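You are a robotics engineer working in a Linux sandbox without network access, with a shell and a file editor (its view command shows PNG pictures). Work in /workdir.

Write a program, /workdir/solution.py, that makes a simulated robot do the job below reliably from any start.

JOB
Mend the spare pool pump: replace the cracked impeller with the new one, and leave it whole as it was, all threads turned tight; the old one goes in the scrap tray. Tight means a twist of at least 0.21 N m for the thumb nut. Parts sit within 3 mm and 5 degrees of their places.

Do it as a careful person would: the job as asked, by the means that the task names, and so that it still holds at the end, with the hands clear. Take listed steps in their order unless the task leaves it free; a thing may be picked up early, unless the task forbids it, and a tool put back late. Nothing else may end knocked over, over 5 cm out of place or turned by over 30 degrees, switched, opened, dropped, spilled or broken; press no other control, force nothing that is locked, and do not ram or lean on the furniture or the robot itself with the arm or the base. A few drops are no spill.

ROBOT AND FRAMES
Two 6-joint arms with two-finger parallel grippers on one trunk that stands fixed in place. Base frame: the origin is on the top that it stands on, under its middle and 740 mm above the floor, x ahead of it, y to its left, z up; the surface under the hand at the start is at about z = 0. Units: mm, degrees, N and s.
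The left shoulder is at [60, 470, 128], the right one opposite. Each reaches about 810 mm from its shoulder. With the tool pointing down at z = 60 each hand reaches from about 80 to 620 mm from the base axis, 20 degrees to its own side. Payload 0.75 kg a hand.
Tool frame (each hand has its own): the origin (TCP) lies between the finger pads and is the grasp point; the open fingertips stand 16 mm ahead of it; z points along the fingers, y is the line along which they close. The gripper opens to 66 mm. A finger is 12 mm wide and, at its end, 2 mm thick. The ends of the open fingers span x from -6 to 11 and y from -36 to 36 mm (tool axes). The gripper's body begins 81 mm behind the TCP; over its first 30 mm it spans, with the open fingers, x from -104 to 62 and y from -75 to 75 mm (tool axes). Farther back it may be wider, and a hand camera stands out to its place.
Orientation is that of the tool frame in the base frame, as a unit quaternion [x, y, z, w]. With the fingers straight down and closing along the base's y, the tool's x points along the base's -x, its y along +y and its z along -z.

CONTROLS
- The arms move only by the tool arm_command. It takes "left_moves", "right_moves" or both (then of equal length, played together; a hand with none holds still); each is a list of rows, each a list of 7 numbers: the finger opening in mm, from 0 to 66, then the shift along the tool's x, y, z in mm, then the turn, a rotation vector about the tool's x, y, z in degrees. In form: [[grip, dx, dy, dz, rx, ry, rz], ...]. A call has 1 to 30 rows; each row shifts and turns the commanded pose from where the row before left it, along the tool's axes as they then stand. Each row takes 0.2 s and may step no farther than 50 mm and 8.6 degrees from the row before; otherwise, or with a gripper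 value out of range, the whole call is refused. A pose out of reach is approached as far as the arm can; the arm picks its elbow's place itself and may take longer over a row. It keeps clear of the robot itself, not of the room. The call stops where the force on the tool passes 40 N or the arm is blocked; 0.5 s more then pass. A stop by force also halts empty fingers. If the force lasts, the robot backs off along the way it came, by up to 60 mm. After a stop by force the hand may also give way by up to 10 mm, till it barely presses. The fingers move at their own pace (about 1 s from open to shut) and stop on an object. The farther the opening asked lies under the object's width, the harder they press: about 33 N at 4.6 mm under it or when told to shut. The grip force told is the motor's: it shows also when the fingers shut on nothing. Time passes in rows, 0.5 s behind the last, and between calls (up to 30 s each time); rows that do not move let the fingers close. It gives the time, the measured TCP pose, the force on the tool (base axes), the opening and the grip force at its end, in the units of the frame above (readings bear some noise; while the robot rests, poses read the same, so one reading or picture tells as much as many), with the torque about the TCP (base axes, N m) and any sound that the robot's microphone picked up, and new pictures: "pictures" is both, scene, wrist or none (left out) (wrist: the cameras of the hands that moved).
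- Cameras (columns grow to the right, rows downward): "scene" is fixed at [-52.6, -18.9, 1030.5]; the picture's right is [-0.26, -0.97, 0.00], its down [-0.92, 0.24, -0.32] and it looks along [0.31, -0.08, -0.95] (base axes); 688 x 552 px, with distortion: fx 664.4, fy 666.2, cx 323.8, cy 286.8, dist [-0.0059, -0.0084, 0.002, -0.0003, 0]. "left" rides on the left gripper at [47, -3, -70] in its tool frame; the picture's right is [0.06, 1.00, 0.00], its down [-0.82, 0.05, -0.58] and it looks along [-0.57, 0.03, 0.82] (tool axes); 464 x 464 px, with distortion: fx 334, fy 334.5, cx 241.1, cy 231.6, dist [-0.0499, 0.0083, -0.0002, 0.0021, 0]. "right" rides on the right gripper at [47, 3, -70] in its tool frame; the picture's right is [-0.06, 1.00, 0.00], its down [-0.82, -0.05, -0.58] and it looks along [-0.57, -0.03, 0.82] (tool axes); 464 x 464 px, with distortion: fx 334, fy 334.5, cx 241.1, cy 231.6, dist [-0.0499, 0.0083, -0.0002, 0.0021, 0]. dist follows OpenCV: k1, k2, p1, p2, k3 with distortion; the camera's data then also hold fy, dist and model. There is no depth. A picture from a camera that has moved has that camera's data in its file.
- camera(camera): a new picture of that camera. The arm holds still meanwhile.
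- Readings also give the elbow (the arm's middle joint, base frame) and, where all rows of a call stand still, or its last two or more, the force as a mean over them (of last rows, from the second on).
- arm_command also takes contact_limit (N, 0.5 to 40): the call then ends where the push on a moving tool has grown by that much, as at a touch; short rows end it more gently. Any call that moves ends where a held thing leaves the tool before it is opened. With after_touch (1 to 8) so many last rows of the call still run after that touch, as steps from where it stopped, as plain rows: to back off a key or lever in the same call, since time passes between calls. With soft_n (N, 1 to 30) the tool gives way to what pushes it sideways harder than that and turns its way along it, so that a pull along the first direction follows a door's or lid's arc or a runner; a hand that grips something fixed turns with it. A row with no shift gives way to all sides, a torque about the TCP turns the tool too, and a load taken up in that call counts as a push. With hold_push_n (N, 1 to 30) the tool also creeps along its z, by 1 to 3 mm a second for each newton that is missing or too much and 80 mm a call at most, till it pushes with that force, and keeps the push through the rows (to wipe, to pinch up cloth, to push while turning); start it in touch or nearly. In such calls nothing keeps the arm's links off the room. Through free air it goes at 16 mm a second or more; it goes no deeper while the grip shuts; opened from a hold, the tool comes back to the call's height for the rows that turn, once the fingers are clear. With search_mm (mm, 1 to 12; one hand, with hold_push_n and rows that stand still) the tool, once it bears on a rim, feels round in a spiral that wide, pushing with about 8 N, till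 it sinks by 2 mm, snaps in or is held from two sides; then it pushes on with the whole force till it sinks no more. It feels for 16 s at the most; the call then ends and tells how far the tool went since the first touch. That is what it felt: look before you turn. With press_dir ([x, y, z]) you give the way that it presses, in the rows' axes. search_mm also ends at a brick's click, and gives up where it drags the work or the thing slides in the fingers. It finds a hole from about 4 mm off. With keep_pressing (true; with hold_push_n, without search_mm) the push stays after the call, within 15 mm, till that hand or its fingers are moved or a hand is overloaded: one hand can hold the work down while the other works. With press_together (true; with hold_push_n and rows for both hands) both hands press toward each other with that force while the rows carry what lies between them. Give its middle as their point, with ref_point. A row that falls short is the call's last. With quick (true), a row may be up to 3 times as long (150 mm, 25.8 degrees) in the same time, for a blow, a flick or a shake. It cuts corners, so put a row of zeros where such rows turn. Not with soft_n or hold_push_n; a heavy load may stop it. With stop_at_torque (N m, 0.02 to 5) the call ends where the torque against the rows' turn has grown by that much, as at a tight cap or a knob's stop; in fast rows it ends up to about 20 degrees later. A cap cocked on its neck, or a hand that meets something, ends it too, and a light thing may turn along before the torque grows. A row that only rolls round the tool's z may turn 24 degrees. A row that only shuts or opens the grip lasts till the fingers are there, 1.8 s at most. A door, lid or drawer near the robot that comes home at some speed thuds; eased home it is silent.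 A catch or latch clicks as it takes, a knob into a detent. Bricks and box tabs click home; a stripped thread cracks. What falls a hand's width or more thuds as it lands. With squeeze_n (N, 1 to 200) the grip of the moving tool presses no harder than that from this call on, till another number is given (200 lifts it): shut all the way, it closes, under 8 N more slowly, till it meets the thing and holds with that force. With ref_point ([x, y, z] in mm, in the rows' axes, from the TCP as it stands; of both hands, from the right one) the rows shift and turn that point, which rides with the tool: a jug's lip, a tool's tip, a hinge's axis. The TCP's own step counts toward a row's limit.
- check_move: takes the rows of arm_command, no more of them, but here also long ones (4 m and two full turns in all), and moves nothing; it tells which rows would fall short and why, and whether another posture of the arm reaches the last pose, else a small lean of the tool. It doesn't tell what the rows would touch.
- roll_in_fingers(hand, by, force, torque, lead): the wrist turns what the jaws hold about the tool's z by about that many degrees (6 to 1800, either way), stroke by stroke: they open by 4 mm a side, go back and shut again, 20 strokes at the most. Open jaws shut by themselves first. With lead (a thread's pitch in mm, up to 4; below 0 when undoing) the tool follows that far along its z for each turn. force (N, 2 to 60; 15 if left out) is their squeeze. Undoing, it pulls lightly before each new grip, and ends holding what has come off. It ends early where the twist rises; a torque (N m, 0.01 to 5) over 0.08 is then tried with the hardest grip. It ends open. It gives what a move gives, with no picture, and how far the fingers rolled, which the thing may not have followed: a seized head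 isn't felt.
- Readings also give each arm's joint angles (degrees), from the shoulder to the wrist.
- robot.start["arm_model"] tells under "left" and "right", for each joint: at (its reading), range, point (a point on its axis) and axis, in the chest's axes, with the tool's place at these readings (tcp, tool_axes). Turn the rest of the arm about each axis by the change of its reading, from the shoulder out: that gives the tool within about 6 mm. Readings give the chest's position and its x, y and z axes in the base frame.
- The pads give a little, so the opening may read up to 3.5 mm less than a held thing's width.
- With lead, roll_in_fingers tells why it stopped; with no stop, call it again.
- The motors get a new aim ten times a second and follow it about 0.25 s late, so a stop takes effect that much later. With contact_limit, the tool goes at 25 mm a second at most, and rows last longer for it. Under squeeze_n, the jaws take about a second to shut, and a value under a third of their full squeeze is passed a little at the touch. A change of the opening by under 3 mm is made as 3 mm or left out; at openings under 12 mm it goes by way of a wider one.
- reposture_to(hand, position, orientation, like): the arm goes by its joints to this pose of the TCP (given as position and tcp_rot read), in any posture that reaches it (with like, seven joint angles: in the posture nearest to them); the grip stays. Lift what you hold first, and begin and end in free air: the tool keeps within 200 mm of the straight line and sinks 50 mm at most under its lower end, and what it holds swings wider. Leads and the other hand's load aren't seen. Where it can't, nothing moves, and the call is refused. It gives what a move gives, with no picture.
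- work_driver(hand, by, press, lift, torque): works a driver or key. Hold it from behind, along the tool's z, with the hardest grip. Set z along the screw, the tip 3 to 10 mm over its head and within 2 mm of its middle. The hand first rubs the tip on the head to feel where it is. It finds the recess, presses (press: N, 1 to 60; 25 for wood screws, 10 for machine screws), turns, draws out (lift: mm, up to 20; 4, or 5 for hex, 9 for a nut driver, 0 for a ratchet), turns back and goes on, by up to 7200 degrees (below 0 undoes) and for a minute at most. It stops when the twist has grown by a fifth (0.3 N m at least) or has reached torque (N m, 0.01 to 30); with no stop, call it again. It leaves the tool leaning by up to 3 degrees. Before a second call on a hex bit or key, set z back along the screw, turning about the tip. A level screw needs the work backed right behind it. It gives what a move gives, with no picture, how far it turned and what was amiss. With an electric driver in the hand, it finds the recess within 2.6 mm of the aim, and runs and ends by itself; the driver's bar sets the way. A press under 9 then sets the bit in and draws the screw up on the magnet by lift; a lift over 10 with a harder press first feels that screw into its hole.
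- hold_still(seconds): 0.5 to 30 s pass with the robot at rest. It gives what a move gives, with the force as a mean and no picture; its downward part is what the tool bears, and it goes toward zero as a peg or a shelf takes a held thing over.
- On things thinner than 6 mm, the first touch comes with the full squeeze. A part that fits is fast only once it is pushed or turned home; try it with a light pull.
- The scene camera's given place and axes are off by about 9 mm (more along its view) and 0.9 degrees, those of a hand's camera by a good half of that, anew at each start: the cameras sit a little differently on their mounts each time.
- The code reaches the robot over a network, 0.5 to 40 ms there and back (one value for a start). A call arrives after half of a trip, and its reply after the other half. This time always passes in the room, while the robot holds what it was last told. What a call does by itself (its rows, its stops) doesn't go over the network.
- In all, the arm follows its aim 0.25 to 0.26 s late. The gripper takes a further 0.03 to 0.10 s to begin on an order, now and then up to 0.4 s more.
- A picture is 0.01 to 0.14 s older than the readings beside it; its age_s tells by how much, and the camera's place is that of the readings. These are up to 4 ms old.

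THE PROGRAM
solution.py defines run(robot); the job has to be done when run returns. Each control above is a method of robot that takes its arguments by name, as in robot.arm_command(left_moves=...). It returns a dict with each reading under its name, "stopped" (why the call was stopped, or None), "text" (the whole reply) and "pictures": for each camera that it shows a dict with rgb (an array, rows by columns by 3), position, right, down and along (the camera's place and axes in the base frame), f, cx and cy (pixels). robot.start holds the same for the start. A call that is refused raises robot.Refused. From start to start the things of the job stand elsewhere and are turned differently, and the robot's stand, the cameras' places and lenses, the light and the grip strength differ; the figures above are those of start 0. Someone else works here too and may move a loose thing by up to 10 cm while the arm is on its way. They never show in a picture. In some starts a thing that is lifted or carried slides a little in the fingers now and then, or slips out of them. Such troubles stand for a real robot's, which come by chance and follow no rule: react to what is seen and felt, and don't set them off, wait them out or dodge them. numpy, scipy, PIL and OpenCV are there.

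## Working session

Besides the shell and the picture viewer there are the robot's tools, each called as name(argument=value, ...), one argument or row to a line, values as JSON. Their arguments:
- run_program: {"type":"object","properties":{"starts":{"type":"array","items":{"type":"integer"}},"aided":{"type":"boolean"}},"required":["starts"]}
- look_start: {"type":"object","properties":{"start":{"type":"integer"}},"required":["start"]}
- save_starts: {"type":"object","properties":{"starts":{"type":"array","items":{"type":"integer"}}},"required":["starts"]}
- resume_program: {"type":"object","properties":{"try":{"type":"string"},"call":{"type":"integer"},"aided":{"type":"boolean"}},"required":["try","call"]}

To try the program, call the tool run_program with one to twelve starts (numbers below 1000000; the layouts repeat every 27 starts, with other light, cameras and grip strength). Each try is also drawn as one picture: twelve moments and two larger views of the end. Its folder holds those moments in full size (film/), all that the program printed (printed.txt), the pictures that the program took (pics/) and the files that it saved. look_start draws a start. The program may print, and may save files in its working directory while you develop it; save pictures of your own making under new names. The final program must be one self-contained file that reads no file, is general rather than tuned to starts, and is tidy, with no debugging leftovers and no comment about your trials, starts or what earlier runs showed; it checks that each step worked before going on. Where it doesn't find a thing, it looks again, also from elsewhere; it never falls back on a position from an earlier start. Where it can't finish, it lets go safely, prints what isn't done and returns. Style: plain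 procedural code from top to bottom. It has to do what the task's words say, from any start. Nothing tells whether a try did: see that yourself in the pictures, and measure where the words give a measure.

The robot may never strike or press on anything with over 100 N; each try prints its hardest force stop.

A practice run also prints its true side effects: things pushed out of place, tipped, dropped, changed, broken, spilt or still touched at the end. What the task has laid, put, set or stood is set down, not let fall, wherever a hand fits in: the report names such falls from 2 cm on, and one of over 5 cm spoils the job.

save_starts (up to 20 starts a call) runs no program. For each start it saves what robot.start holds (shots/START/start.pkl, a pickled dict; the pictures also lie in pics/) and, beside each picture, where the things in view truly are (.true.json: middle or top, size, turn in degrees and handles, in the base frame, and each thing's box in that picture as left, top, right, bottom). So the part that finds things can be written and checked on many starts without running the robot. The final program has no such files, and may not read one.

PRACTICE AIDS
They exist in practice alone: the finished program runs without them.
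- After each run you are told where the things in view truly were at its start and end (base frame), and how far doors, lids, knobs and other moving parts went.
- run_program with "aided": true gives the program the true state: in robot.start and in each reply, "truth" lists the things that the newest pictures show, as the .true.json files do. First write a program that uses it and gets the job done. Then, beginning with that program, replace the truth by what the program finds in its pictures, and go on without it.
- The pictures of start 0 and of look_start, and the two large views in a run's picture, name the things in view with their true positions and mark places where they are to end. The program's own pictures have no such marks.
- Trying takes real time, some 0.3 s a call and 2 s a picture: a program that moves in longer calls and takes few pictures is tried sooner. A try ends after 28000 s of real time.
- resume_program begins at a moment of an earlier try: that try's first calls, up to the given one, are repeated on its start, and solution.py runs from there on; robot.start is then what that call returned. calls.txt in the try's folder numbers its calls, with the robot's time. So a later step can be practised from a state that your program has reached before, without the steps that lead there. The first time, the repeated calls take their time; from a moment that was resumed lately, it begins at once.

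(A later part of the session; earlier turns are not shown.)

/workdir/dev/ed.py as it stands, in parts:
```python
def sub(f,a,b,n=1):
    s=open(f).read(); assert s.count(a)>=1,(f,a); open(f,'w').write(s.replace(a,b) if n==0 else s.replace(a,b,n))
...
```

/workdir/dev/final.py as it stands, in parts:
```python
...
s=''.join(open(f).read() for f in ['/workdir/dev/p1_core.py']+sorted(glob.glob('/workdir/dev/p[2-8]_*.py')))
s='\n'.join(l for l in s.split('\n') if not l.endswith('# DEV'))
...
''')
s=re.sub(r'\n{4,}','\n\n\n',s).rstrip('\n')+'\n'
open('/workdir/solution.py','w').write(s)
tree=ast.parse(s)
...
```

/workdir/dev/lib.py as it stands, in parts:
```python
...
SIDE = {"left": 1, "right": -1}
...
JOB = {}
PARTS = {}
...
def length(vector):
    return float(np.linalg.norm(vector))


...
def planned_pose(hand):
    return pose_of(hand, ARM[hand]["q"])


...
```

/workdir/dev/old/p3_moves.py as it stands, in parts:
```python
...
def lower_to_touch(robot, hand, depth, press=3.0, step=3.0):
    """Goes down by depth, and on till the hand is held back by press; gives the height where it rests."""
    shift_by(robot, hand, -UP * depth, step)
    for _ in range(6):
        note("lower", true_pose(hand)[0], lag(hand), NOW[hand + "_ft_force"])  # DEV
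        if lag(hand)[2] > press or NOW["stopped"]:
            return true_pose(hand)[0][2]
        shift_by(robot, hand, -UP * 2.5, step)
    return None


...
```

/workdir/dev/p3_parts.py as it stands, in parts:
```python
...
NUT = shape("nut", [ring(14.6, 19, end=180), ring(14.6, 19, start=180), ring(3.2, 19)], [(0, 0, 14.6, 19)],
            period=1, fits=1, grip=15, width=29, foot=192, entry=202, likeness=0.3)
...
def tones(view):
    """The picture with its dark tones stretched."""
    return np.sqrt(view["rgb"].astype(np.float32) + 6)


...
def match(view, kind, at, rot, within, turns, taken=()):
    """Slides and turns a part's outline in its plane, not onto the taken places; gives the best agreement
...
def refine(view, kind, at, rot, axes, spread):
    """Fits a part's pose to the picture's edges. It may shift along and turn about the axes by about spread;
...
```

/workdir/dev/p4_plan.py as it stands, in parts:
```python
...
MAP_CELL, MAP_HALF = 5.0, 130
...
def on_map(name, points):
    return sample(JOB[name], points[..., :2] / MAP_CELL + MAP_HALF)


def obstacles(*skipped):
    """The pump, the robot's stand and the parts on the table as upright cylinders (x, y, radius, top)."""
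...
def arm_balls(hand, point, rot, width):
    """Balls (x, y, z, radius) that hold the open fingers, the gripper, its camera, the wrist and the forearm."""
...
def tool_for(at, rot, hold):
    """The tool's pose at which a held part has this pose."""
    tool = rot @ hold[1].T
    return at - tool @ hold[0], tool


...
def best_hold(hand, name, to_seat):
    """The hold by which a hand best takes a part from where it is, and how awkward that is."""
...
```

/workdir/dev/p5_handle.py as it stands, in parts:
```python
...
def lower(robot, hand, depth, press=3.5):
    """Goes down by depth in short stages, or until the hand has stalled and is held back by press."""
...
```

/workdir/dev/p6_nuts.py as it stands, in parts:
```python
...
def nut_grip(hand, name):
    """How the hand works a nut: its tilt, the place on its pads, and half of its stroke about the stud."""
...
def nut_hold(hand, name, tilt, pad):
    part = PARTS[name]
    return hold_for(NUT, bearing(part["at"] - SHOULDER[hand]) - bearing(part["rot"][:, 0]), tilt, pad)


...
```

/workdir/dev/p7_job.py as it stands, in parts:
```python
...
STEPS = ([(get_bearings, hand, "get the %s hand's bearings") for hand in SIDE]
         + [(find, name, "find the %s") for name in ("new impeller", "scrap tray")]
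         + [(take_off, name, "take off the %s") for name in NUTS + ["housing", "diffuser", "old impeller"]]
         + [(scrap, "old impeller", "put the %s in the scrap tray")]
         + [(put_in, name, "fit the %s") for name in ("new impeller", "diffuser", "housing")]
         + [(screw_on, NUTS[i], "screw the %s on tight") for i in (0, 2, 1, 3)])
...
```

```bash
sed -n 1080,1610p /workdir/solution.py
```

```text
    ARM[hand]["grip"] = PARTS[name]["kind"]["width"] + 15.0
    travel(robot, hand, *over(hand, name, hold))
    return sight(look(robot, hand), name, 12)


def come_round(robot, hand, name, hold):
    """Brings the open fingers round a part, checking from just above and from there that it is in its place."""
    part, kind = PARTS[name], PARTS[name]["kind"]
    supposed = part["rot"]
    if not hover(robot, hand, name, hold):
        lose(name, "isn't where it was")
    if length(to_vector(supposed.T @ part["rot"])) > 9:
        raise Trouble("the %s has been turned" % name)
    glide(robot, hand, *over(hand, name, hold), 6)
    settle(robot, hand, *over(hand, name, hold), 1.5, 2)
    if glide(robot, hand, *tool_for(part["at"], part["rot"], hold), 5)["stopped"] or lag(hand)[2] > 8:
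        lose(name, "or something else is under the fingertips")
    at, rot, quality = track(look(robot, hand), kind, part["at"], part["rot"])
    if quality < 0.5 or length(at - part["at"]) > 7:
        lose(name, "isn't between the fingers")
    part["at"], part["rot"] = at, rot_z(bearing(rot[:, 0]))
    if part["where"] == "pump" and not part.get("measured"):
        part["seat"] = part["at"], part["seat"][1] if kind is DIFFUSER else part["rot"]
    part["measured"] = True
    settle(robot, hand, *tool_for(part["at"], part["rot"], hold), 0.9, 3)


def close_on(robot, hand, name, hold):
    set_grip(robot, hand, 0)
    if not holds(hand, name):
        lose(name, "isn't in the grip")
    PARTS[name]["hold"], ARM[hand]["held"] = hold, name


def pick(robot, hand, name, to_seat=False):
    """Takes a part from the table, or off the pump, and lifts it clear."""
    part, kind = PARTS[name], PARTS[name]["kind"]
    cost, hold = best_hold(hand, name, to_seat)
    if cost > 60:
        raise Trouble("the %s hand can't get at the %s" % (hand, name))
    come_round(robot, hand, name, hold)
    close_on(robot, hand, name, hold)
    clear = kind["entry"] + 2 if part["where"] == "pump" else part["at"][2] + 6
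    for pull in range(4):
        if held_pose(hand, name)[0][2] < clear and holds(hand, name):
            rise(robot, hand, clear + 6 - held_pose(hand, name)[0][2] if pull == 0 else 6, 4)
    if holds(hand, name) and held_pose(hand, name)[0][2] < clear:
        raise Trouble("the %s doesn't come away" % name)
    part["where"] = "hand"
    check_hold(robot, hand, name)


def check_hold(robot, hand, name):
    """Measures how the part sits in the fingers."""
    part, kind = PARTS[name], PARTS[name]["kind"]
    view = look(robot, hand)
    if not holds(hand, name):
        raise Trouble("the %s has slipped out" % name)
    at, rot, quality = track(view, kind, *held_pose(hand, name))
    hold = view["tool"].T @ (at - view["tcp"]), view["tool"].T @ rot
    if quality > 0.45:
        part["hold"] = hold


def lower(robot, hand, depth, press=3.5):
    """Goes down by depth in short stages, or until the hand has stalled and is held back by press."""
    count = max(int(np.ceil(depth / 3.5)), 1)
    for _ in range(count):
        before = true_pose(hand)[0][2]
        shift_by(robot, hand, -UP * depth / count, 2)
        if NOW["stopped"] or (lag(hand)[2] > press and before - true_pose(hand)[0][2] < 1.5):
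            break


def relax(robot, hand, keep=0.5):
    """Takes the push off what the hand rests on."""
    point, rot = planned_pose(hand)
    glide(robot, hand, at_height(point, true_pose(hand)[0][2] - keep), rot, 3)


def let_go(robot, hand, name, where):
    """Opens the fingers and lifts them clear of the part."""
    part, kind = PARTS[name], PARTS[name]["kind"]
    at, rot = held_pose(hand, name)
    part["at"], part["rot"], part["where"] = at, rot_z(bearing(rot[:, 0])), where
    del ARM[hand]["held"]
    set_grip(robot, hand, kind["width"] + 15)
    rise(robot, hand, kind["height"] - kind["grip"] + 22)


def set_down(robot, hand, name, at, rot):
    """Stands the held part at a pose on the table, and looks that it stands there."""
    part, kind = PARTS[name], PARTS[name]["kind"]
    travel(robot, hand, *tool_for(at + 40 * UP, rot, part["hold"]), clear_height(kind))
    check_hold(robot, hand, name)
    glide(robot, hand, *tool_for(at + 37 * UP, rot, part["hold"]), 5)
    settle(robot, hand, *tool_for(at + 37 * UP, rot, part["hold"]), 2.5, 2)
    lower(robot, hand, 27, 7.5)
    if held_pose(hand, name)[0][2] - at[2] < 17:
        lower(robot, hand, 27)
    if not holds(hand, name) or held_pose(hand, name)[0][2] - at[2] > 7:
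        JOB.setdefault("blocked", []).append((*at[:2], 20, 40))
        raise Trouble("the %s doesn't come down on its place" % name)
    relax(robot, hand)
    let_go(robot, hand, name, "table")
    if not sight(look(robot, hand), name, 12):
        lose(name, "doesn't stand where it was put")


def park(robot, hand, name, taker=None):
    set_down(robot, hand, name, *parking_place(hand, name, taker or hand))


def fetch(robot, hand, name, to_seat=False):
    """Gets a part from the table into this hand; from an awkward spot, either hand first moves it to a better one."""
    cost = best_hold(hand, name, to_seat)[0]
    if cost > 8:
        easier, mover = min((best_hold(one, name, False)[0], one) for one in SIDE)
        if easier + 4 < cost:
            pick(robot, mover, name)
            park(robot, mover, name, hand)
    pick(robot, hand, name, to_seat)


def lies_askew(robot, name):
    """Looks from all round whether a part that has slipped lies on the pump, off its seat; takes its pose, if so."""
    part, first, views = PARTS[name], nearer_hand(JOB["pump"]), []
    for hand in (first, other(first)):
        go_home(robot, other(hand))
        ARM[hand]["grip"] = 66.0
        views += [look_from(robot, hand, at_height(JOB["pump"], 200), tilt, turn, 280, OVER_ALL)
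                  for tilt, turn in ((10, 150), (5, 80), (15, 0), (5, -80))]
    at, rot, agreement = pose_on_pump([view for view in views if view], part["kind"])
    seated = length((at - part["seat"][0]) * [1, 1, 0.5]) < 3.5 and rot[2, 2] > np.cos(np.radians(3))
    if seated or agreement < (0.18 if part["kind"] is HOUSING else 0.28):
        return False
    part["at"], part["rot"] = at, rot
    return True


def unhook(robot, name):
    """Takes a part that lies askew on the pump, coming in along its axis, and stands it on the table."""
    part, kind, best = PARTS[name], PARTS[name]["kind"], (np.inf, None, None)
    back, most = 36 * part["rot"][:, 2], 60 if kind is HOUSING else 30
    for tilt, hand, heading in product(sorted(range(-most, most + 1, 10), key=abs), SIDE, range(0, 360, 10)):
        hold, cost = hold_for(kind, heading, tilt), abs(tilt) / 8
        point, tool = tool_for(part["at"], part["rot"], hold)
        if cost < best[0] and tool[2, 2] < -0.6 and reaches(hand, point + back, tool, 2):
            best = min(best, (cost + awkwardness(hand, name, point, tool), hand, hold), key=lambda choice: choice[0])
    cost, hand, hold = best
    if cost > 60:
        raise Trouble("no hand can get at the " + name)
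    point, tool = tool_for(part["at"], part["rot"], hold)
    go_home(robot, other(hand))
    travel(robot, hand, point + back, tool, OVER_ALL)
    settle(robot, hand, point + back, tool, 1.5, 2)
    if glide(robot, hand, point, tool, 5)["stopped"] or length(lag(hand)) > 8:
        lose(name, "or something else is under the fingertips")
    settle(robot, hand, point, tool, 1.5, 2)
    close_on(robot, hand, name, hold)
    rise(robot, hand, OVER_ALL - point[2], 5)
    part["where"] = "hand"
    check_hold(robot, hand, name)
    park(robot, hand, name, nearer_hand(JOB["pump"]))


# ---------------------------------------------------------------- fitting parts to the pump

PROBES = [np.zeros(3)] + [radius * rot_z(angle)[:, 0] for radius, count in ((1.2, 6), (2.4, 10))
                          for angle in np.arange(count) * 360 / count]


def feel_in(robot, hand, name, at, rot, start, goal):
    """Lowers the held part over a pose from the height start until its foot is under the height goal; where it
    lands on something, tries round about."""
    part, kind = PARTS[name], PARTS[name]["kind"]
    for i, probe in enumerate(PROBES[:7] if kind is HOUSING else PROBES):
        spin = rot_z((0, 1, -1)[i % 3] * 70 / kind["radius"] * (kind is not NUT))
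        point, tool = tool_for(at_height(at + probe, start), spin @ rot, part["hold"])
        glide(robot, hand, point, tool, 4)
        settle(robot, hand, point, tool, 0.5, 4)
        lower(robot, hand, start - goal + 7, 7 if kind is IMPELLER else 4.5)
        foot = held_pose(hand, name)[0][2]
        if not holds(hand, name):
            break
        if foot < goal:
            return
        start = min(foot + 3.5, start)
        glide(robot, hand, *tool_for(at_height(at + probe, start), spin @ rot, part["hold"]), 3)
        if i % 4 == 3:
            check_hold(robot, hand, name)
    raise Trouble("the %s doesn't go in" % name)


def fit(robot, hand, name):
    """Brings the held impeller, diffuser or housing to its seat, and looks that it sits there."""
    part, kind = PARTS[name], PARTS[name]["kind"]
    at, rot = turned_to(hand, *part["seat"], part["hold"], period=kind["fits"])
    travel(robot, hand, *tool_for(at_height(at, kind["entry"] + 13), rot, part["hold"]), clear_height(kind))
    check_hold(robot, hand, name)
    feel_in(robot, hand, name, at, rot, kind["entry"] + 4, at[2] + 2)
    relax(robot, hand)
    let_go(robot, hand, name, "pump")


def sits(robot, hand, name):
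    """Looks from just above whether a part is in its seat."""
    part, kind = PARTS[name], PARTS[name]["kind"]
    seen = sight(look(robot, hand), name, 4)
    off, turn = part["at"] - part["seat"][0], bearing(part["rot"][:, 0]) - bearing(part["seat"][1][:, 0])
    return seen and length(off[:2]) < 2.5 and off[2] < 1.6 and abs(wrap(turn, kind["fits"])) < 4


# ---------------------------------------------------------------- thumb nuts

NUT_OPEN = 43.0
BEARING_TWIST, LEAST_TWIST, AIMED_TWIST = 0.12, 0.27, 0.38


def nut_grip(hand, name):
    """How the hand works a nut: its tilt, the place on its pads, and half of its stroke about the stud."""
    stud = PARTS[name]["seat"][0]
    grips = [(0, PAD * [0, 1, 1], half) for half in (164, 152)]
    grips += [(tilt, PAD, half) for half in range(80, 23, -4) for tilt in range(3, 28, 3)]
    for tilt, pad, half in sorted(grips, key=lambda grip: 1.5 * grip[0] - grip[2]):
        hold = hold_for(NUT, 0, tilt, pad)
        if all(reaches(hand, *tool_for(*turned_to(hand, at_height(stud, z), np.eye(3), hold, turn), hold), -1)
               for z in (NUT["foot"], NUT["entry"] + 5) for turn in (-half, 0, half)):
            return tilt, pad, half
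    raise Trouble("the %s is out of reach" % name)


def stroke(hand, foot, hold, start, end):
    """The joint settings that turn the hand about a nut from one heading to another."""
    step = 23.5 if length(hold[0][:2]) < 1e-3 else 8.0
    return [joints_for(hand, *tool_for(*turned_to(hand, foot, np.eye(3), hold, turn), hold))
            for turn in np.linspace(start, end, int(np.ceil(abs(end - start) / step)) + 1)]


def regrip(robot, hand, name, foot, hold, start, end):
    """Opens the fingers, turns them back round the nut and shuts them again."""
    path = stroke(hand, foot, hold, start, end)
    ARM[hand]["q"], ARM[hand]["lean"] = path[0], np.zeros(6)
    play(robot, hand, path[:1] + path + path[-1:], [ARM[hand]["grip"]] + [NUT_OPEN] * len(path) + [0])
    if NOW["stopped"] or not holds(hand, name) or length(lag(hand)[:2]) > 4.5:
        raise Trouble("the fingers have lost the " + name)


def comes_off(robot, hand):
    """Pulls lightly on the held nut; tells whether it follows."""
    height = true_pose(hand)[0][2]
    rise(robot, hand, max(6 + lag(hand)[2], 1), 3)
    return true_pose(hand)[0][2] - height > 3


def twist(hand):
    """The torque with which the hand's last joint turns clockwise, its own friction included."""
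    return -float(np.dot(NOW[hand + "_torque"], read_pose(hand)[1][:, 2]))


def nut_hold(hand, name, tilt, pad):
    part = PARTS[name]
    return hold_for(NUT, bearing(part["at"] - SHOULDER[hand]) - bearing(part["rot"][:, 0]), tilt, pad)


def unscrew(robot, hand, name):
    """Turns a nut back, stroke by stroke, till a light pull lifts it off its stud."""
    part = PARTS[name]
    tilt, pad, half = nut_grip(hand, name)
    hold, heading = nut_hold(hand, name, tilt, pad), 0
    come_round(robot, hand, name, hold)
    stud, z = part["seat"][0], part["at"][2]
    for turned in np.arange(1, 4.5 * 180 / half + max(stud[2] + 6.5 - z, 0) * 180 / half) * half / 180:
        foot = at_height(stud, min(z + turned - half / 180, stud[2] + 6.5))
        regrip(robot, hand, name, foot, hold, heading, -half)
        play(robot, hand, stroke(hand, foot, hold, -half, half)[1:])
        part["at"], heading = foot + UP * half / 180, half
        if part["at"][2] > stud[2] + 4.8 and holds(hand, name) and comes_off(robot, hand):
            part["hold"], part["where"], ARM[hand]["held"] = hold, "hand", name
            rise(robot, hand, 6, 3)
            return
    raise Trouble("the %s doesn't come off" % name)


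def start_thread(robot, hand, name):
    """Puts the held nut on its stud and turns it with a light push, till a light pull no longer lifts it."""
    part, stud = PARTS[name], PARTS[name]["seat"][0]
    half, tip = min(nut_grip(hand, name)[2], 150), stud[2] + NUT["entry"] - NUT["foot"]
    point, tool = tool_for(*turned_to(hand, stud, np.eye(3), part["hold"], half), part["hold"])
    travel(robot, hand, *raised(hand, point, tool, point[2] + 22))
    check_hold(robot, hand, name)
    if not possible(stroke(hand, at_height(stud, tip + 3), part["hold"], half, -half)):
        raise Trouble("the %s sits askew in the fingers" % name)
    for attempt in range(8):
        heading = half if attempt == 0 else -half
        feel_in(robot, hand, name, *turned_to(hand, stud, np.eye(3), part["hold"], heading), tip + 3, tip - 2)
        foot = at_height(stud, held_pose(hand, name)[0][2])
        if attempt:
            regrip(robot, hand, name, foot, part["hold"], -half, half)
        play(robot, hand, stroke(hand, foot - 3 * UP, part["hold"], half, -half))
        if not comes_off(robot, hand):
            relax(robot, hand)
            return let_go(robot, hand, name, "pump")
    raise Trouble("the thread doesn't take the " + name)


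def idle_twist(robot, hand, foot, hold):
    """The twist that the hand reads as it turns clockwise with open fingers; it ends at the heading -20."""
    readings = []
    for heading in range(-4, -21, -4):
        play(robot, hand, stroke(hand, foot, hold, heading, heading))
        readings.append(twist(hand))
    return float(np.median(readings[1:]))


def run_down(robot, hand, name, hold, half):
    """Turns a nut down its stud till it bears; gives the hand's heading and its twist in free turning."""
    stud, z = PARTS[name]["seat"][0], PARTS[name]["at"][2]
    free, heading = [idle_twist(robot, hand, at_height(stud, z), hold)] * 3, -20
    while z > stud[2] - 3:
        foot = at_height(stud, max(z, stud[2]))
        regrip(robot, hand, name, foot, hold, heading, half)
        near = z - half / 180 < stud[2] + 1.3
        turns = np.linspace(half, -half, int(half / 9) + 2 if near else 2)
        for before, heading in zip(turns, turns[1:]):
            play(robot, hand, stroke(hand, foot - 2 * UP * (z > stud[2] + 6), hold, before, heading)[1:])
            z -= (before - heading) / 360
            if twist(hand) > np.median(free) + (BEARING_TWIST if near else LEAST_TWIST):
                return heading, float(np.median(free[:3] if hold[0][0] else free))
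            free.append(twist(hand))
    raise Trouble("the %s doesn't come to bear" % name)


def twist_home(robot, hand, name, hold, heading, half, free):
    """Twists a nut that bears in small steps; gives the most that it took before the aim or the fingers' slip."""
    stud, best, slips = PARTS[name]["seat"][0], 0.0, 0
    for attempt in range(10):
        regrip(robot, hand, name, stud, hold, heading, half)
        peak = 0.0
        for heading in np.arange(half - 5, -half - 1, -5):
            play(robot, hand, stroke(hand, stud, hold, heading, heading))
            now = twist(hand) - free
            peak, best = max(peak, now), max(best, now)
            if now > AIMED_TWIST:
                return now
            if peak > 0.2 and now < peak - 0.1:
                slips += 1
                break
        if slips == 3:
            break
    return best


def tighten(robot, hand, name):
    """Runs a started nut down, twists it tight, and looks that it sits on the housing."""
    part = PARTS[name]
    tilt, pad, half = nut_grip(hand, name)
    hold = nut_hold(hand, name, tilt, pad)
    come_round(robot, hand, name, hold)
    heading, free = run_down(robot, hand, name, hold, half)
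    best = twist_home(robot, hand, name, nut_hold(hand, name, tilt, PAD), heading, min(half, 30), free)
    set_grip(robot, hand, NUT_OPEN)
    rise(robot, hand, 26)
    if not sight(look(robot, hand), name, 4) or part["at"][2] > part["seat"][0][2] + 2:
        raise Trouble("the %s doesn't sit on the housing" % name)
    if best < LEAST_TWIST:
        raise Trouble("the %s doesn't get tight" % name)
    print("The %s is tight, at about %.2f N m." % (name, best))


# ---------------------------------------------------------------- the job

NUTS = ["first nut", "second nut", "third nut", "fourth nut"]


def get_bearings(robot, hand):
    """Learns where this hand truly is, and maps its side of the table; the first hand also measures the pump."""
    go_home(robot, other(hand))
    views = calibrate(robot, hand)
    if "housing" not in PARTS:
        for name, stud in zip(NUTS, studs(JOB["pump"], JOB["yaw"], NUT["foot"])):
            add_part(name, NUT, "pump", stud)
        for name, kind in (("housing", HOUSING), ("diffuser", DIFFUSER), ("old impeller", IMPELLER)):
            add_part(name, kind, "pump", at_height(JOB["pump"], kind["foot"]), JOB["yaw"])
        turn_to_pipe(views, PARTS["housing"])
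        PARTS["housing"]["seat"] = PARTS["housing"]["at"], PARTS["housing"]["rot"]
        add_part("new impeller", IMPELLER, "lost")
        add_part("scrap tray", TRAY, "lost")
    survey(robot, hand)


def find(robot, name):
    """Looks for a lost part: on the pump, if it was last near there, and else on the table."""
    part = PARTS[name]
    if part["where"] != "lost":
        return
    away = length((part["at"] - JOB["pump"])[:2])
    if name in ("housing", "diffuser") and away < 220 and lies_askew(robot, name):
        return unhook(robot, name)
    if "seat" in part and away < 110:
        hand, last = nearer_hand(part["seat"][0] if part["kind"] is NUT else JOB["pump"]), (part["at"], part["rot"])
        part["where"], (part["at"], part["rot"]) = "pump", part["seat"]
        hold = nut_hold(hand, name, *nut_grip(hand, name)[:2]) if part["kind"] is NUT else best_hold(hand, name, True)[1]
        if hover(robot, hand, name, hold):
            return
        part["where"], (part["at"], part["rot"]) = "lost", last
    search(robot, name)


def take_off(robot, name):
    """Takes a part off the pump and stands it on the table."""
    part = PARTS[name]
    hand = nearer_hand(part["seat"][0] if part["kind"] is NUT else JOB["pump"])
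    if "free" not in JOB:
        finish_map()
    find(robot, name)
    if part["where"] == "pump":
        if part["kind"] is NUT:
            unscrew(robot, hand, name)
        else:
            pick(robot, hand, name)
        park(robot, hand, name, nearer_hand(PARTS["scrap tray"]["at"]) if name == "old impeller" else hand)


def scrap(robot, name):
    """Sets the old impeller down in the tray, and looks that it lies there."""
    part, tray = PARTS[name], PARTS["scrap tray"]
    for attempt in range(2):
        search(robot, "scrap tray")
        find(robot, name)
        off = (part["at"] - tray["at"]) @ tray["rot"]
        if np.abs(off[:2]).max() < 26 and part["at"][2] < 11:
            return
        if attempt == 0:
            hand = nearer_hand(tray["at"])
            fetch(robot, hand, name)
            set_down(robot, hand, name, *best_turn(hand, name, at_height(tray["at"], 4), "scrap tray")[1])
    raise Trouble("the old impeller isn't in the tray")


def put_in(robot, name):
    """Fits the new impeller, the diffuser or the housing; one that doesn't sit is lifted and fitted again."""
    hand = nearer_hand(JOB["pump"])
    if name == "new impeller":
        PARTS[name]["seat"] = PARTS["old impeller"]["seat"]
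    find(robot, name)
    if name == "housing" and PARTS[name].get("fell") and PARTS[name]["where"] == "table":
        if not (hover(robot, hand, "diffuser", best_hold(hand, "diffuser", True)[1]) and sits(robot, hand, "diffuser")):
            put_in(robot, "diffuser")
    fetch(robot, hand, name, True)
    fit(robot, hand, name)
    if not sits(robot, hand, name):
        raise Trouble("the %s isn't in its seat" % name)


def screw_on(robot, name):
    hand = nearer_hand(PARTS[name]["seat"][0])
    find(robot, name)
    if PARTS[name]["where"] != "pump":
        fetch(robot, hand, name, True)
        start_thread(robot, hand, name)
    tighten(robot, hand, name)


def free_hands(robot):
    """After a mishap: puts down what a hand still holds, and opens its fingers."""
    for hand, arm in ARM.items():
        name = arm.get("held")
        if name and not holds(hand, name):
            PARTS[name].update(at=at_height(held_pose(hand, name)[0], 0), where="lost", fell=True)
            del arm["held"]
        elif name and PARTS[name]["where"] == "hand":
            park(robot, hand, name)
        elif name:
            lower(robot, hand, planned_pose(hand)[0][2] - tool_for(PARTS[name]["at"], PARTS[name]["rot"], PARTS[name]["hold"])[0][2] + 4)
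            relax(robot, hand)
            let_go(robot, hand, name, PARTS[name]["where"])
        if arm["grip"] == 0:
            relax(robot, hand)
            set_grip(robot, hand, min(opening(hand) + 15, 66))


def insist(robot, step, name):
    """Does a step; after a mishap frees the hands and goes at it again."""
    for attempt in range(6):
        try:
            free_hands(robot)
            return step(robot, name)
        except (Trouble, robot.Refused) as trouble:
            print("Mishap: %s." % trouble)
    raise Trouble("there were too many mishaps")


STEPS = ([(get_bearings, hand, "get the %s hand's bearings") for hand in SIDE]
         + [(find, name, "find the %s") for name in ("new impeller", "scrap tray")]
         + [(take_off, name, "take off the %s") for name in NUTS + ["housing", "diffuser", "old impeller"]]
         + [(scrap, "old impeller", "put the %s in the scrap tray")]
         + [(put_in, name, "fit the %s") for name in ("new impeller", "diffuser", "housing")]
         + [(screw_on, NUTS[i], "screw the %s on tight") for i in (0, 2, 1, 3)])


def withdraw(robot, hand):
    """Takes a hand clear of the work."""
    for attempt in range(3):
        try:
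            free_hands(robot)
            return go_home(robot, hand)
        except (Trouble, robot.Refused) as trouble:
            print("Mishap: %s." % trouble)
    print("The %s hand isn't clear of the work." % hand)


def run(robot):
    start_arms(robot)
    done = 0
    try:
        for step, name, _ in STEPS[done:]:
            insist(robot, step, name)
            done += 1
        print("The pump is mended.")
    except Trouble as trouble:
        print("Given up, as %s. Not done: %s." % (trouble, "; ".join(words % name for _, name, words in STEPS[done:])))
    for hand in SIDE:
        withdraw(robot, hand)
```

```bash
cd /workdir/dev; awk 'length>120 {print FILENAME": "FNR": "$0}' p[1-7]_*.py | grep -v '# DEV$'; cat ed.py; grep -n "for attempt" p[1-7]_*.py; grep -n "DEV" p[1-7]_*.py | wc -l
```

```text
p2_calib.py: 182:     spots = [np.array([x, y * SIDE[hand]], float) for x, y in ((300, 60), (400, 180), (200, -60), (420, -60), (220, 250))]
p3_parts.py: 113:     image, scores = cv2.GaussianBlur(tones(view), (0, 0), max(blur, 0.5)), np.zeros((len(turns), 2 * span + 1, 2 * span + 1))
p3_parts.py: 188:         for _, place, turned in sorted((match(view, kind, *start, 8, turns) for start in starts), key=lambda m: -m[0])[:4]:
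p4_plan.py: 17:     JOB["bare"] = JOB.get("bare", False) | (cv2.morphologyEx(bare.astype(np.uint8), cv2.MORPH_OPEN, np.ones((7, 7))) > 0)
p4_plan.py: 28:     JOB["free"] = MAP_CELL * distance_transform_edt(cv2.morphologyEx(bare.astype(np.uint8), cv2.MORPH_CLOSE, np.ones((3, 3))))
p4_plan.py: 92:     balls, things = np.concatenate([arm_balls(hand, *pose, kind["width"] + 16) for pose in poses]), obstacles(name, *skipped)
p4_plan.py: 187:     cost += (np.maximum(175 - np.linalg.norm(spots, axis=1), 0) / 25) ** 2 + (np.maximum(110 - spots[:, 0], 0) / 25) ** 2
p4_plan.py: 190:         cost += (np.maximum(reach[one] - (470 if hand == taker else 530), 0) / 25) ** 2 + (np.maximum(240 - reach[one], 0) / 25) ** 2
p5_handle.py: 22:         spots = [spot for spot in spots if on_map("free", spot[None])[0] > 0 and all(length(spot - t) > 20 for t in taken)]
p5_handle.py: 32:     at, rot, quality = refine(view, kind, at, rot, np.eye(3), np.array([2, 2, 1.5, lean, lean, 0.01 if kind is NUT else 3]))
p7_job.py: 35:         hold = nut_hold(hand, name, *nut_grip(hand, name)[:2]) if part["kind"] is NUT else best_hold(hand, name, True)[1]
p7_job.py: 108:             lower(robot, hand, planned_pose(hand)[0][2] - tool_for(PARTS[name]["at"], PARTS[name]["rot"], PARTS[name]["hold"])[0][2] + 4)
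def sub(f,a,b,n=1):
    s=open(f).read(); assert s.count(a)>=1,(f,a); open(f,'w').write(s.replace(a,b) if n==0 else s.replace(a,b,n))
def cut(f,a,b,new):
    s=open(f).read(); i=s.index(a); j=s.index(b,i) if b else len(s); open(f,'w').write(s[:i]+new+s[j:])
p1_core.py:242:    for attempt in range(tries + 1):
p6_nuts.py:87:    for attempt in range(8):
p6_nuts.py:133:    for attempt in range(10):
p7_job.py:60:    for attempt in range(2):
p7_job.py:118:    for attempt in range(6):
p7_job.py:140:    for attempt in range(3):
34
```

```bash
cd /workdir/dev; mkdir -p bak/pre_tidy; cp p[0-7]_*.py bak/pre_tidy/; cat > /tmp/tidy.py <<'EOF'
import sys; sys.path.insert(0,'/workdir/dev')
from ed import sub
sub('p2_calib.py','''    spots = [np.array([x, y * SIDE[hand]], float) for x, y in ((300, 60), (400, 180), (200, -60), (420, -60), (220, 250))]
''','''    spots = [np.array([x, y * SIDE[hand]], float)
             for x, y in ((300, 60), (400, 180), (200, -60), (420, -60), (220, 250))]
''')
sub('p3_parts.py','''    image, scores = cv2.GaussianBlur(tones(view), (0, 0), max(blur, 0.5)), np.zeros((len(turns), 2 * span + 1, 2 * span + 1))
''','''    image = cv2.GaussianBlur(tones(view), (0, 0), max(blur, 0.5))
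    scores = np.zeros((len(turns), 2 * span + 1, 2 * span + 1))
''')
sub('p3_parts.py','''        for _, place, turned in sorted((match(view, kind, *start, 8, turns) for start in starts), key=lambda m: -m[0])[:4]:
''','''        matches = sorted((match(view, kind, *start, 8, turns) for start in starts), key=lambda m: -m[0])
        for _, place, turned in matches[:4]:
''')
sub('p4_plan.py','''    JOB["bare"] = JOB.get("bare", False) | (cv2.morphologyEx(bare.astype(np.uint8), cv2.MORPH_OPEN, np.ones((7, 7))) > 0)
''','''    bare = cv2.morphologyEx(bare.astype(np.uint8), cv2.MORPH_OPEN, np.ones((7, 7))) > 0
    JOB["bare"] = JOB.get("bare", False) | bare
''')
sub('p4_plan.py','''    JOB["free"] = MAP_CELL * distance_transform_edt(cv2.morphologyEx(bare.astype(np.uint8), cv2.MORPH_CLOSE, np.ones((3, 3))))
''','''    bare = cv2.morphologyEx(bare.astype(np.uint8), cv2.MORPH_CLOSE, np.ones((3, 3)))
    JOB["free"] = MAP_CELL * distance_transform_edt(bare)
''')
sub('p4_plan.py','''    balls, things = np.concatenate([arm_balls(hand, *pose, kind["width"] + 16) for pose in poses]), obstacles(name, *skipped)
''','''    balls = np.concatenate([arm_balls(hand, *pose, kind["width"] + 16) for pose in poses])
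    things = obstacles(name, *skipped)
''')
sub('p4_plan.py','''    cost += (np.maximum(175 - np.linalg.norm(spots, axis=1), 0) / 25) ** 2 + (np.maximum(110 - spots[:, 0], 0) / 25) ** 2
''','''    cost += (np.maximum(175 - np.linalg.norm(spots, axis=1), 0) / 25) ** 2
    cost += (np.maximum(110 - spots[:, 0], 0) / 25) ** 2
''')
sub('p4_plan.py','''        cost += (np.maximum(reach[one] - (470 if hand == taker else 530), 0) / 25) ** 2 + (np.maximum(240 - reach[one], 0) / 25) ** 2
''','''        cost += (np.maximum(reach[one] - (470 if hand == taker else 530), 0) / 25) ** 2
        cost += (np.maximum(240 - reach[one], 0) / 25) ** 2
''')
sub('p5_handle.py','''        spots = [spot for spot in spots if on_map("free", spot[None])[0] > 0 and all(length(spot - t) > 20 for t in taken)]
''','''        spots = [spot for spot in spots
                 if on_map("free", spot[None])[0] > 0 and all(length(spot - place) > 20 for place in taken)]
''')
sub('p5_handle.py','''    at, rot, quality = refine(view, kind, at, rot, np.eye(3), np.array([2, 2, 1.5, lean, lean, 0.01 if kind is NUT else 3]))
''','''    spread = np.array([2, 2, 1.5, lean, lean, 0.01 if kind is NUT else 3])
    at, rot, quality = refine(view, kind, at, rot, np.eye(3), spread)
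''')
sub('p7_job.py','''        hold = nut_hold(hand, name, *nut_grip(hand, name)[:2]) if part["kind"] is NUT else best_hold(hand, name, True)[1]
''','''        if part["kind"] is NUT:
            hold = nut_hold(hand, name, *nut_grip(hand, name)[:2])
        else:
            hold = best_hold(hand, name, True)[1]
''')
sub('p7_job.py','''            lower(robot, hand, planned_pose(hand)[0][2] - tool_for(PARTS[name]["at"], PARTS[name]["rot"], PARTS[name]["hold"])[0][2] + 4)
''','''            taken_at = tool_for(PARTS[name]["at"], PARTS[name]["rot"], PARTS[name]["hold"])[0]
            lower(robot, hand, planned_pose(hand)[0][2] - taken_at[2] + 4)
''')
EOF
python3 /tmp/tidy.py; sed -n 128,150p p6_nuts.py; sed -n 115,175p p7_job.py; tail -3 p2_calib.py | cat -A | cut -c1-60; head -3 p3_parts.py | cat -A | cut -c1-60
```

```text
def twist_home(robot, hand, name, hold, heading, half, free):
    """Twists a nut that bears in small steps; gives the most that it took before the aim or the fingers' slip."""
    stud, best, slips = PARTS[name]["seat"][0], 0.0, 0
    for attempt in range(10):
        regrip(robot, hand, name, stud, hold, heading, half)
        peak = 0.0
        for heading in np.arange(half - 5, -half - 1, -5):
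            play(robot, hand, stroke(hand, stud, hold, heading, heading))
            now = twist(hand) - free
            note("  tight", heading, now, opening(hand), lag(hand), dev_truth(name, stud))  # DEV
            peak, best = max(peak, now), max(best, now)
            if now > AIMED_TWIST:
                return now
            if peak > 0.2 and now < peak - 0.1:
                slips += 1
                break
        if slips == 3:
            break
    return best


        if arm["grip"] == 0:
            relax(robot, hand)
            set_grip(robot, hand, min(opening(hand) + 15, 66))


def insist(robot, step, name):
    """Does a step; after a mishap frees the hands and goes at it again."""
    for attempt in range(6):
        try:
            free_hands(robot)
            return step(robot, name)
        except (Trouble, robot.Refused) as trouble:
            print("Mishap: %s." % trouble)
            note("TROUBLE", step.__name__, name, trouble)  # DEV
            checkpoint("trouble%d" % DEV["n"])  # DEV
            if DEV.get("strict"): raise SystemExit  # DEV
    raise Trouble("there were too many mishaps")


STEPS = ([(get_bearings, hand, "get the %s hand's bearings") for hand in SIDE]
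         + [(find, name, "find the %s") for name in ("new impeller", "scrap tray")]
         + [(take_off, name, "take off the %s") for name in NUTS + ["housing", "diffuser", "old impeller"]]
         + [(scrap, "old impeller", "put the %s in the scrap tray")]
         + [(put_in, name, "fit the %s") for name in ("new impeller", "diffuser", "housing")]
         + [(screw_on, NUTS[i], "screw the %s on tight") for i in (0, 2, 1, 3)])


def withdraw(robot, hand):
    """Takes a hand clear of the work."""
    for attempt in range(3):
        try:
            free_hands(robot)
            return go_home(robot, hand)
        except (Trouble, robot.Refused) as trouble:
            print("Mishap: %s." % trouble)
    print("The %s hand isn't clear of the work." % hand)


def run(robot):
    start_arms(robot)
    done = 0
    done = dev_resume(robot)  # DEV
    try:
        for step, name, _ in STEPS[done:]:
            checkpoint("s%d" % done)  # DEV
            if done >= UNTIL: return  # DEV
            insist(robot, step, name)
            done += 1
        print("The pump is mended.")
    except Trouble as trouble:
        print("Given up, as %s. Not done: %s." % (trouble, "; ".join(words % name for _, name, words in STEPS[done:])))
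    for hand in SIDE:
        withdraw(robot, hand)
    if count < 14 or rest > 0.8:$
        raise Trouble("the %s hand's camera can't make out t
    return [corrected(view, arm["offset"], arm["shift"], arm
$
# ----------------------------------------------------------
$
```

```bash
cd /workdir/dev; cat > /tmp/tidy2.py <<'EOF'
import sys; sys.path.insert(0,'/workdir/dev')
from ed import sub
sub('p6_nuts.py','for attempt in range(10):','for _ in range(10):')
sub('p7_job.py','for attempt in range(6):','for _ in range(6):')
sub('p7_job.py','for attempt in range(3):','for _ in range(3):')
sub('final.py',"s=re.sub(r'\\n{4,}'","s=s.replace('for step, name, _ in STEPS[done:]:','for step, name, _ in STEPS:')\ns=re.sub(r'\\n+# -----',r'\\n\\n\\n# -----',s)\ns=re.sub(r'\\n{4,}'")
EOF
python3 /tmp/tidy2.py; ./final.py; cp /workdir/solution.py bak/final_b.py; diff bak/final_a.py bak/final_b.py | grep -c '^[<>]'; grep -n "STEPS" /workdir/solution.py; python3 -c "
import sys; sys.path.insert(0,'/workdir'); import solution; print('ok')"
```

```text
unused: ['run']
undefined: set()
unused locals match {'score'}
1619 lines; longest 120 False False
170
1588:STEPS = ([(get_bearings, hand, "get the %s hand's bearings") for hand in SIDE]
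1611:        for step, name, _ in STEPS:
1616:        print("Given up, as %s. Not done: %s." % (trouble, "; ".join(words % name for _, name, words in STEPS[done:])))
ok
```

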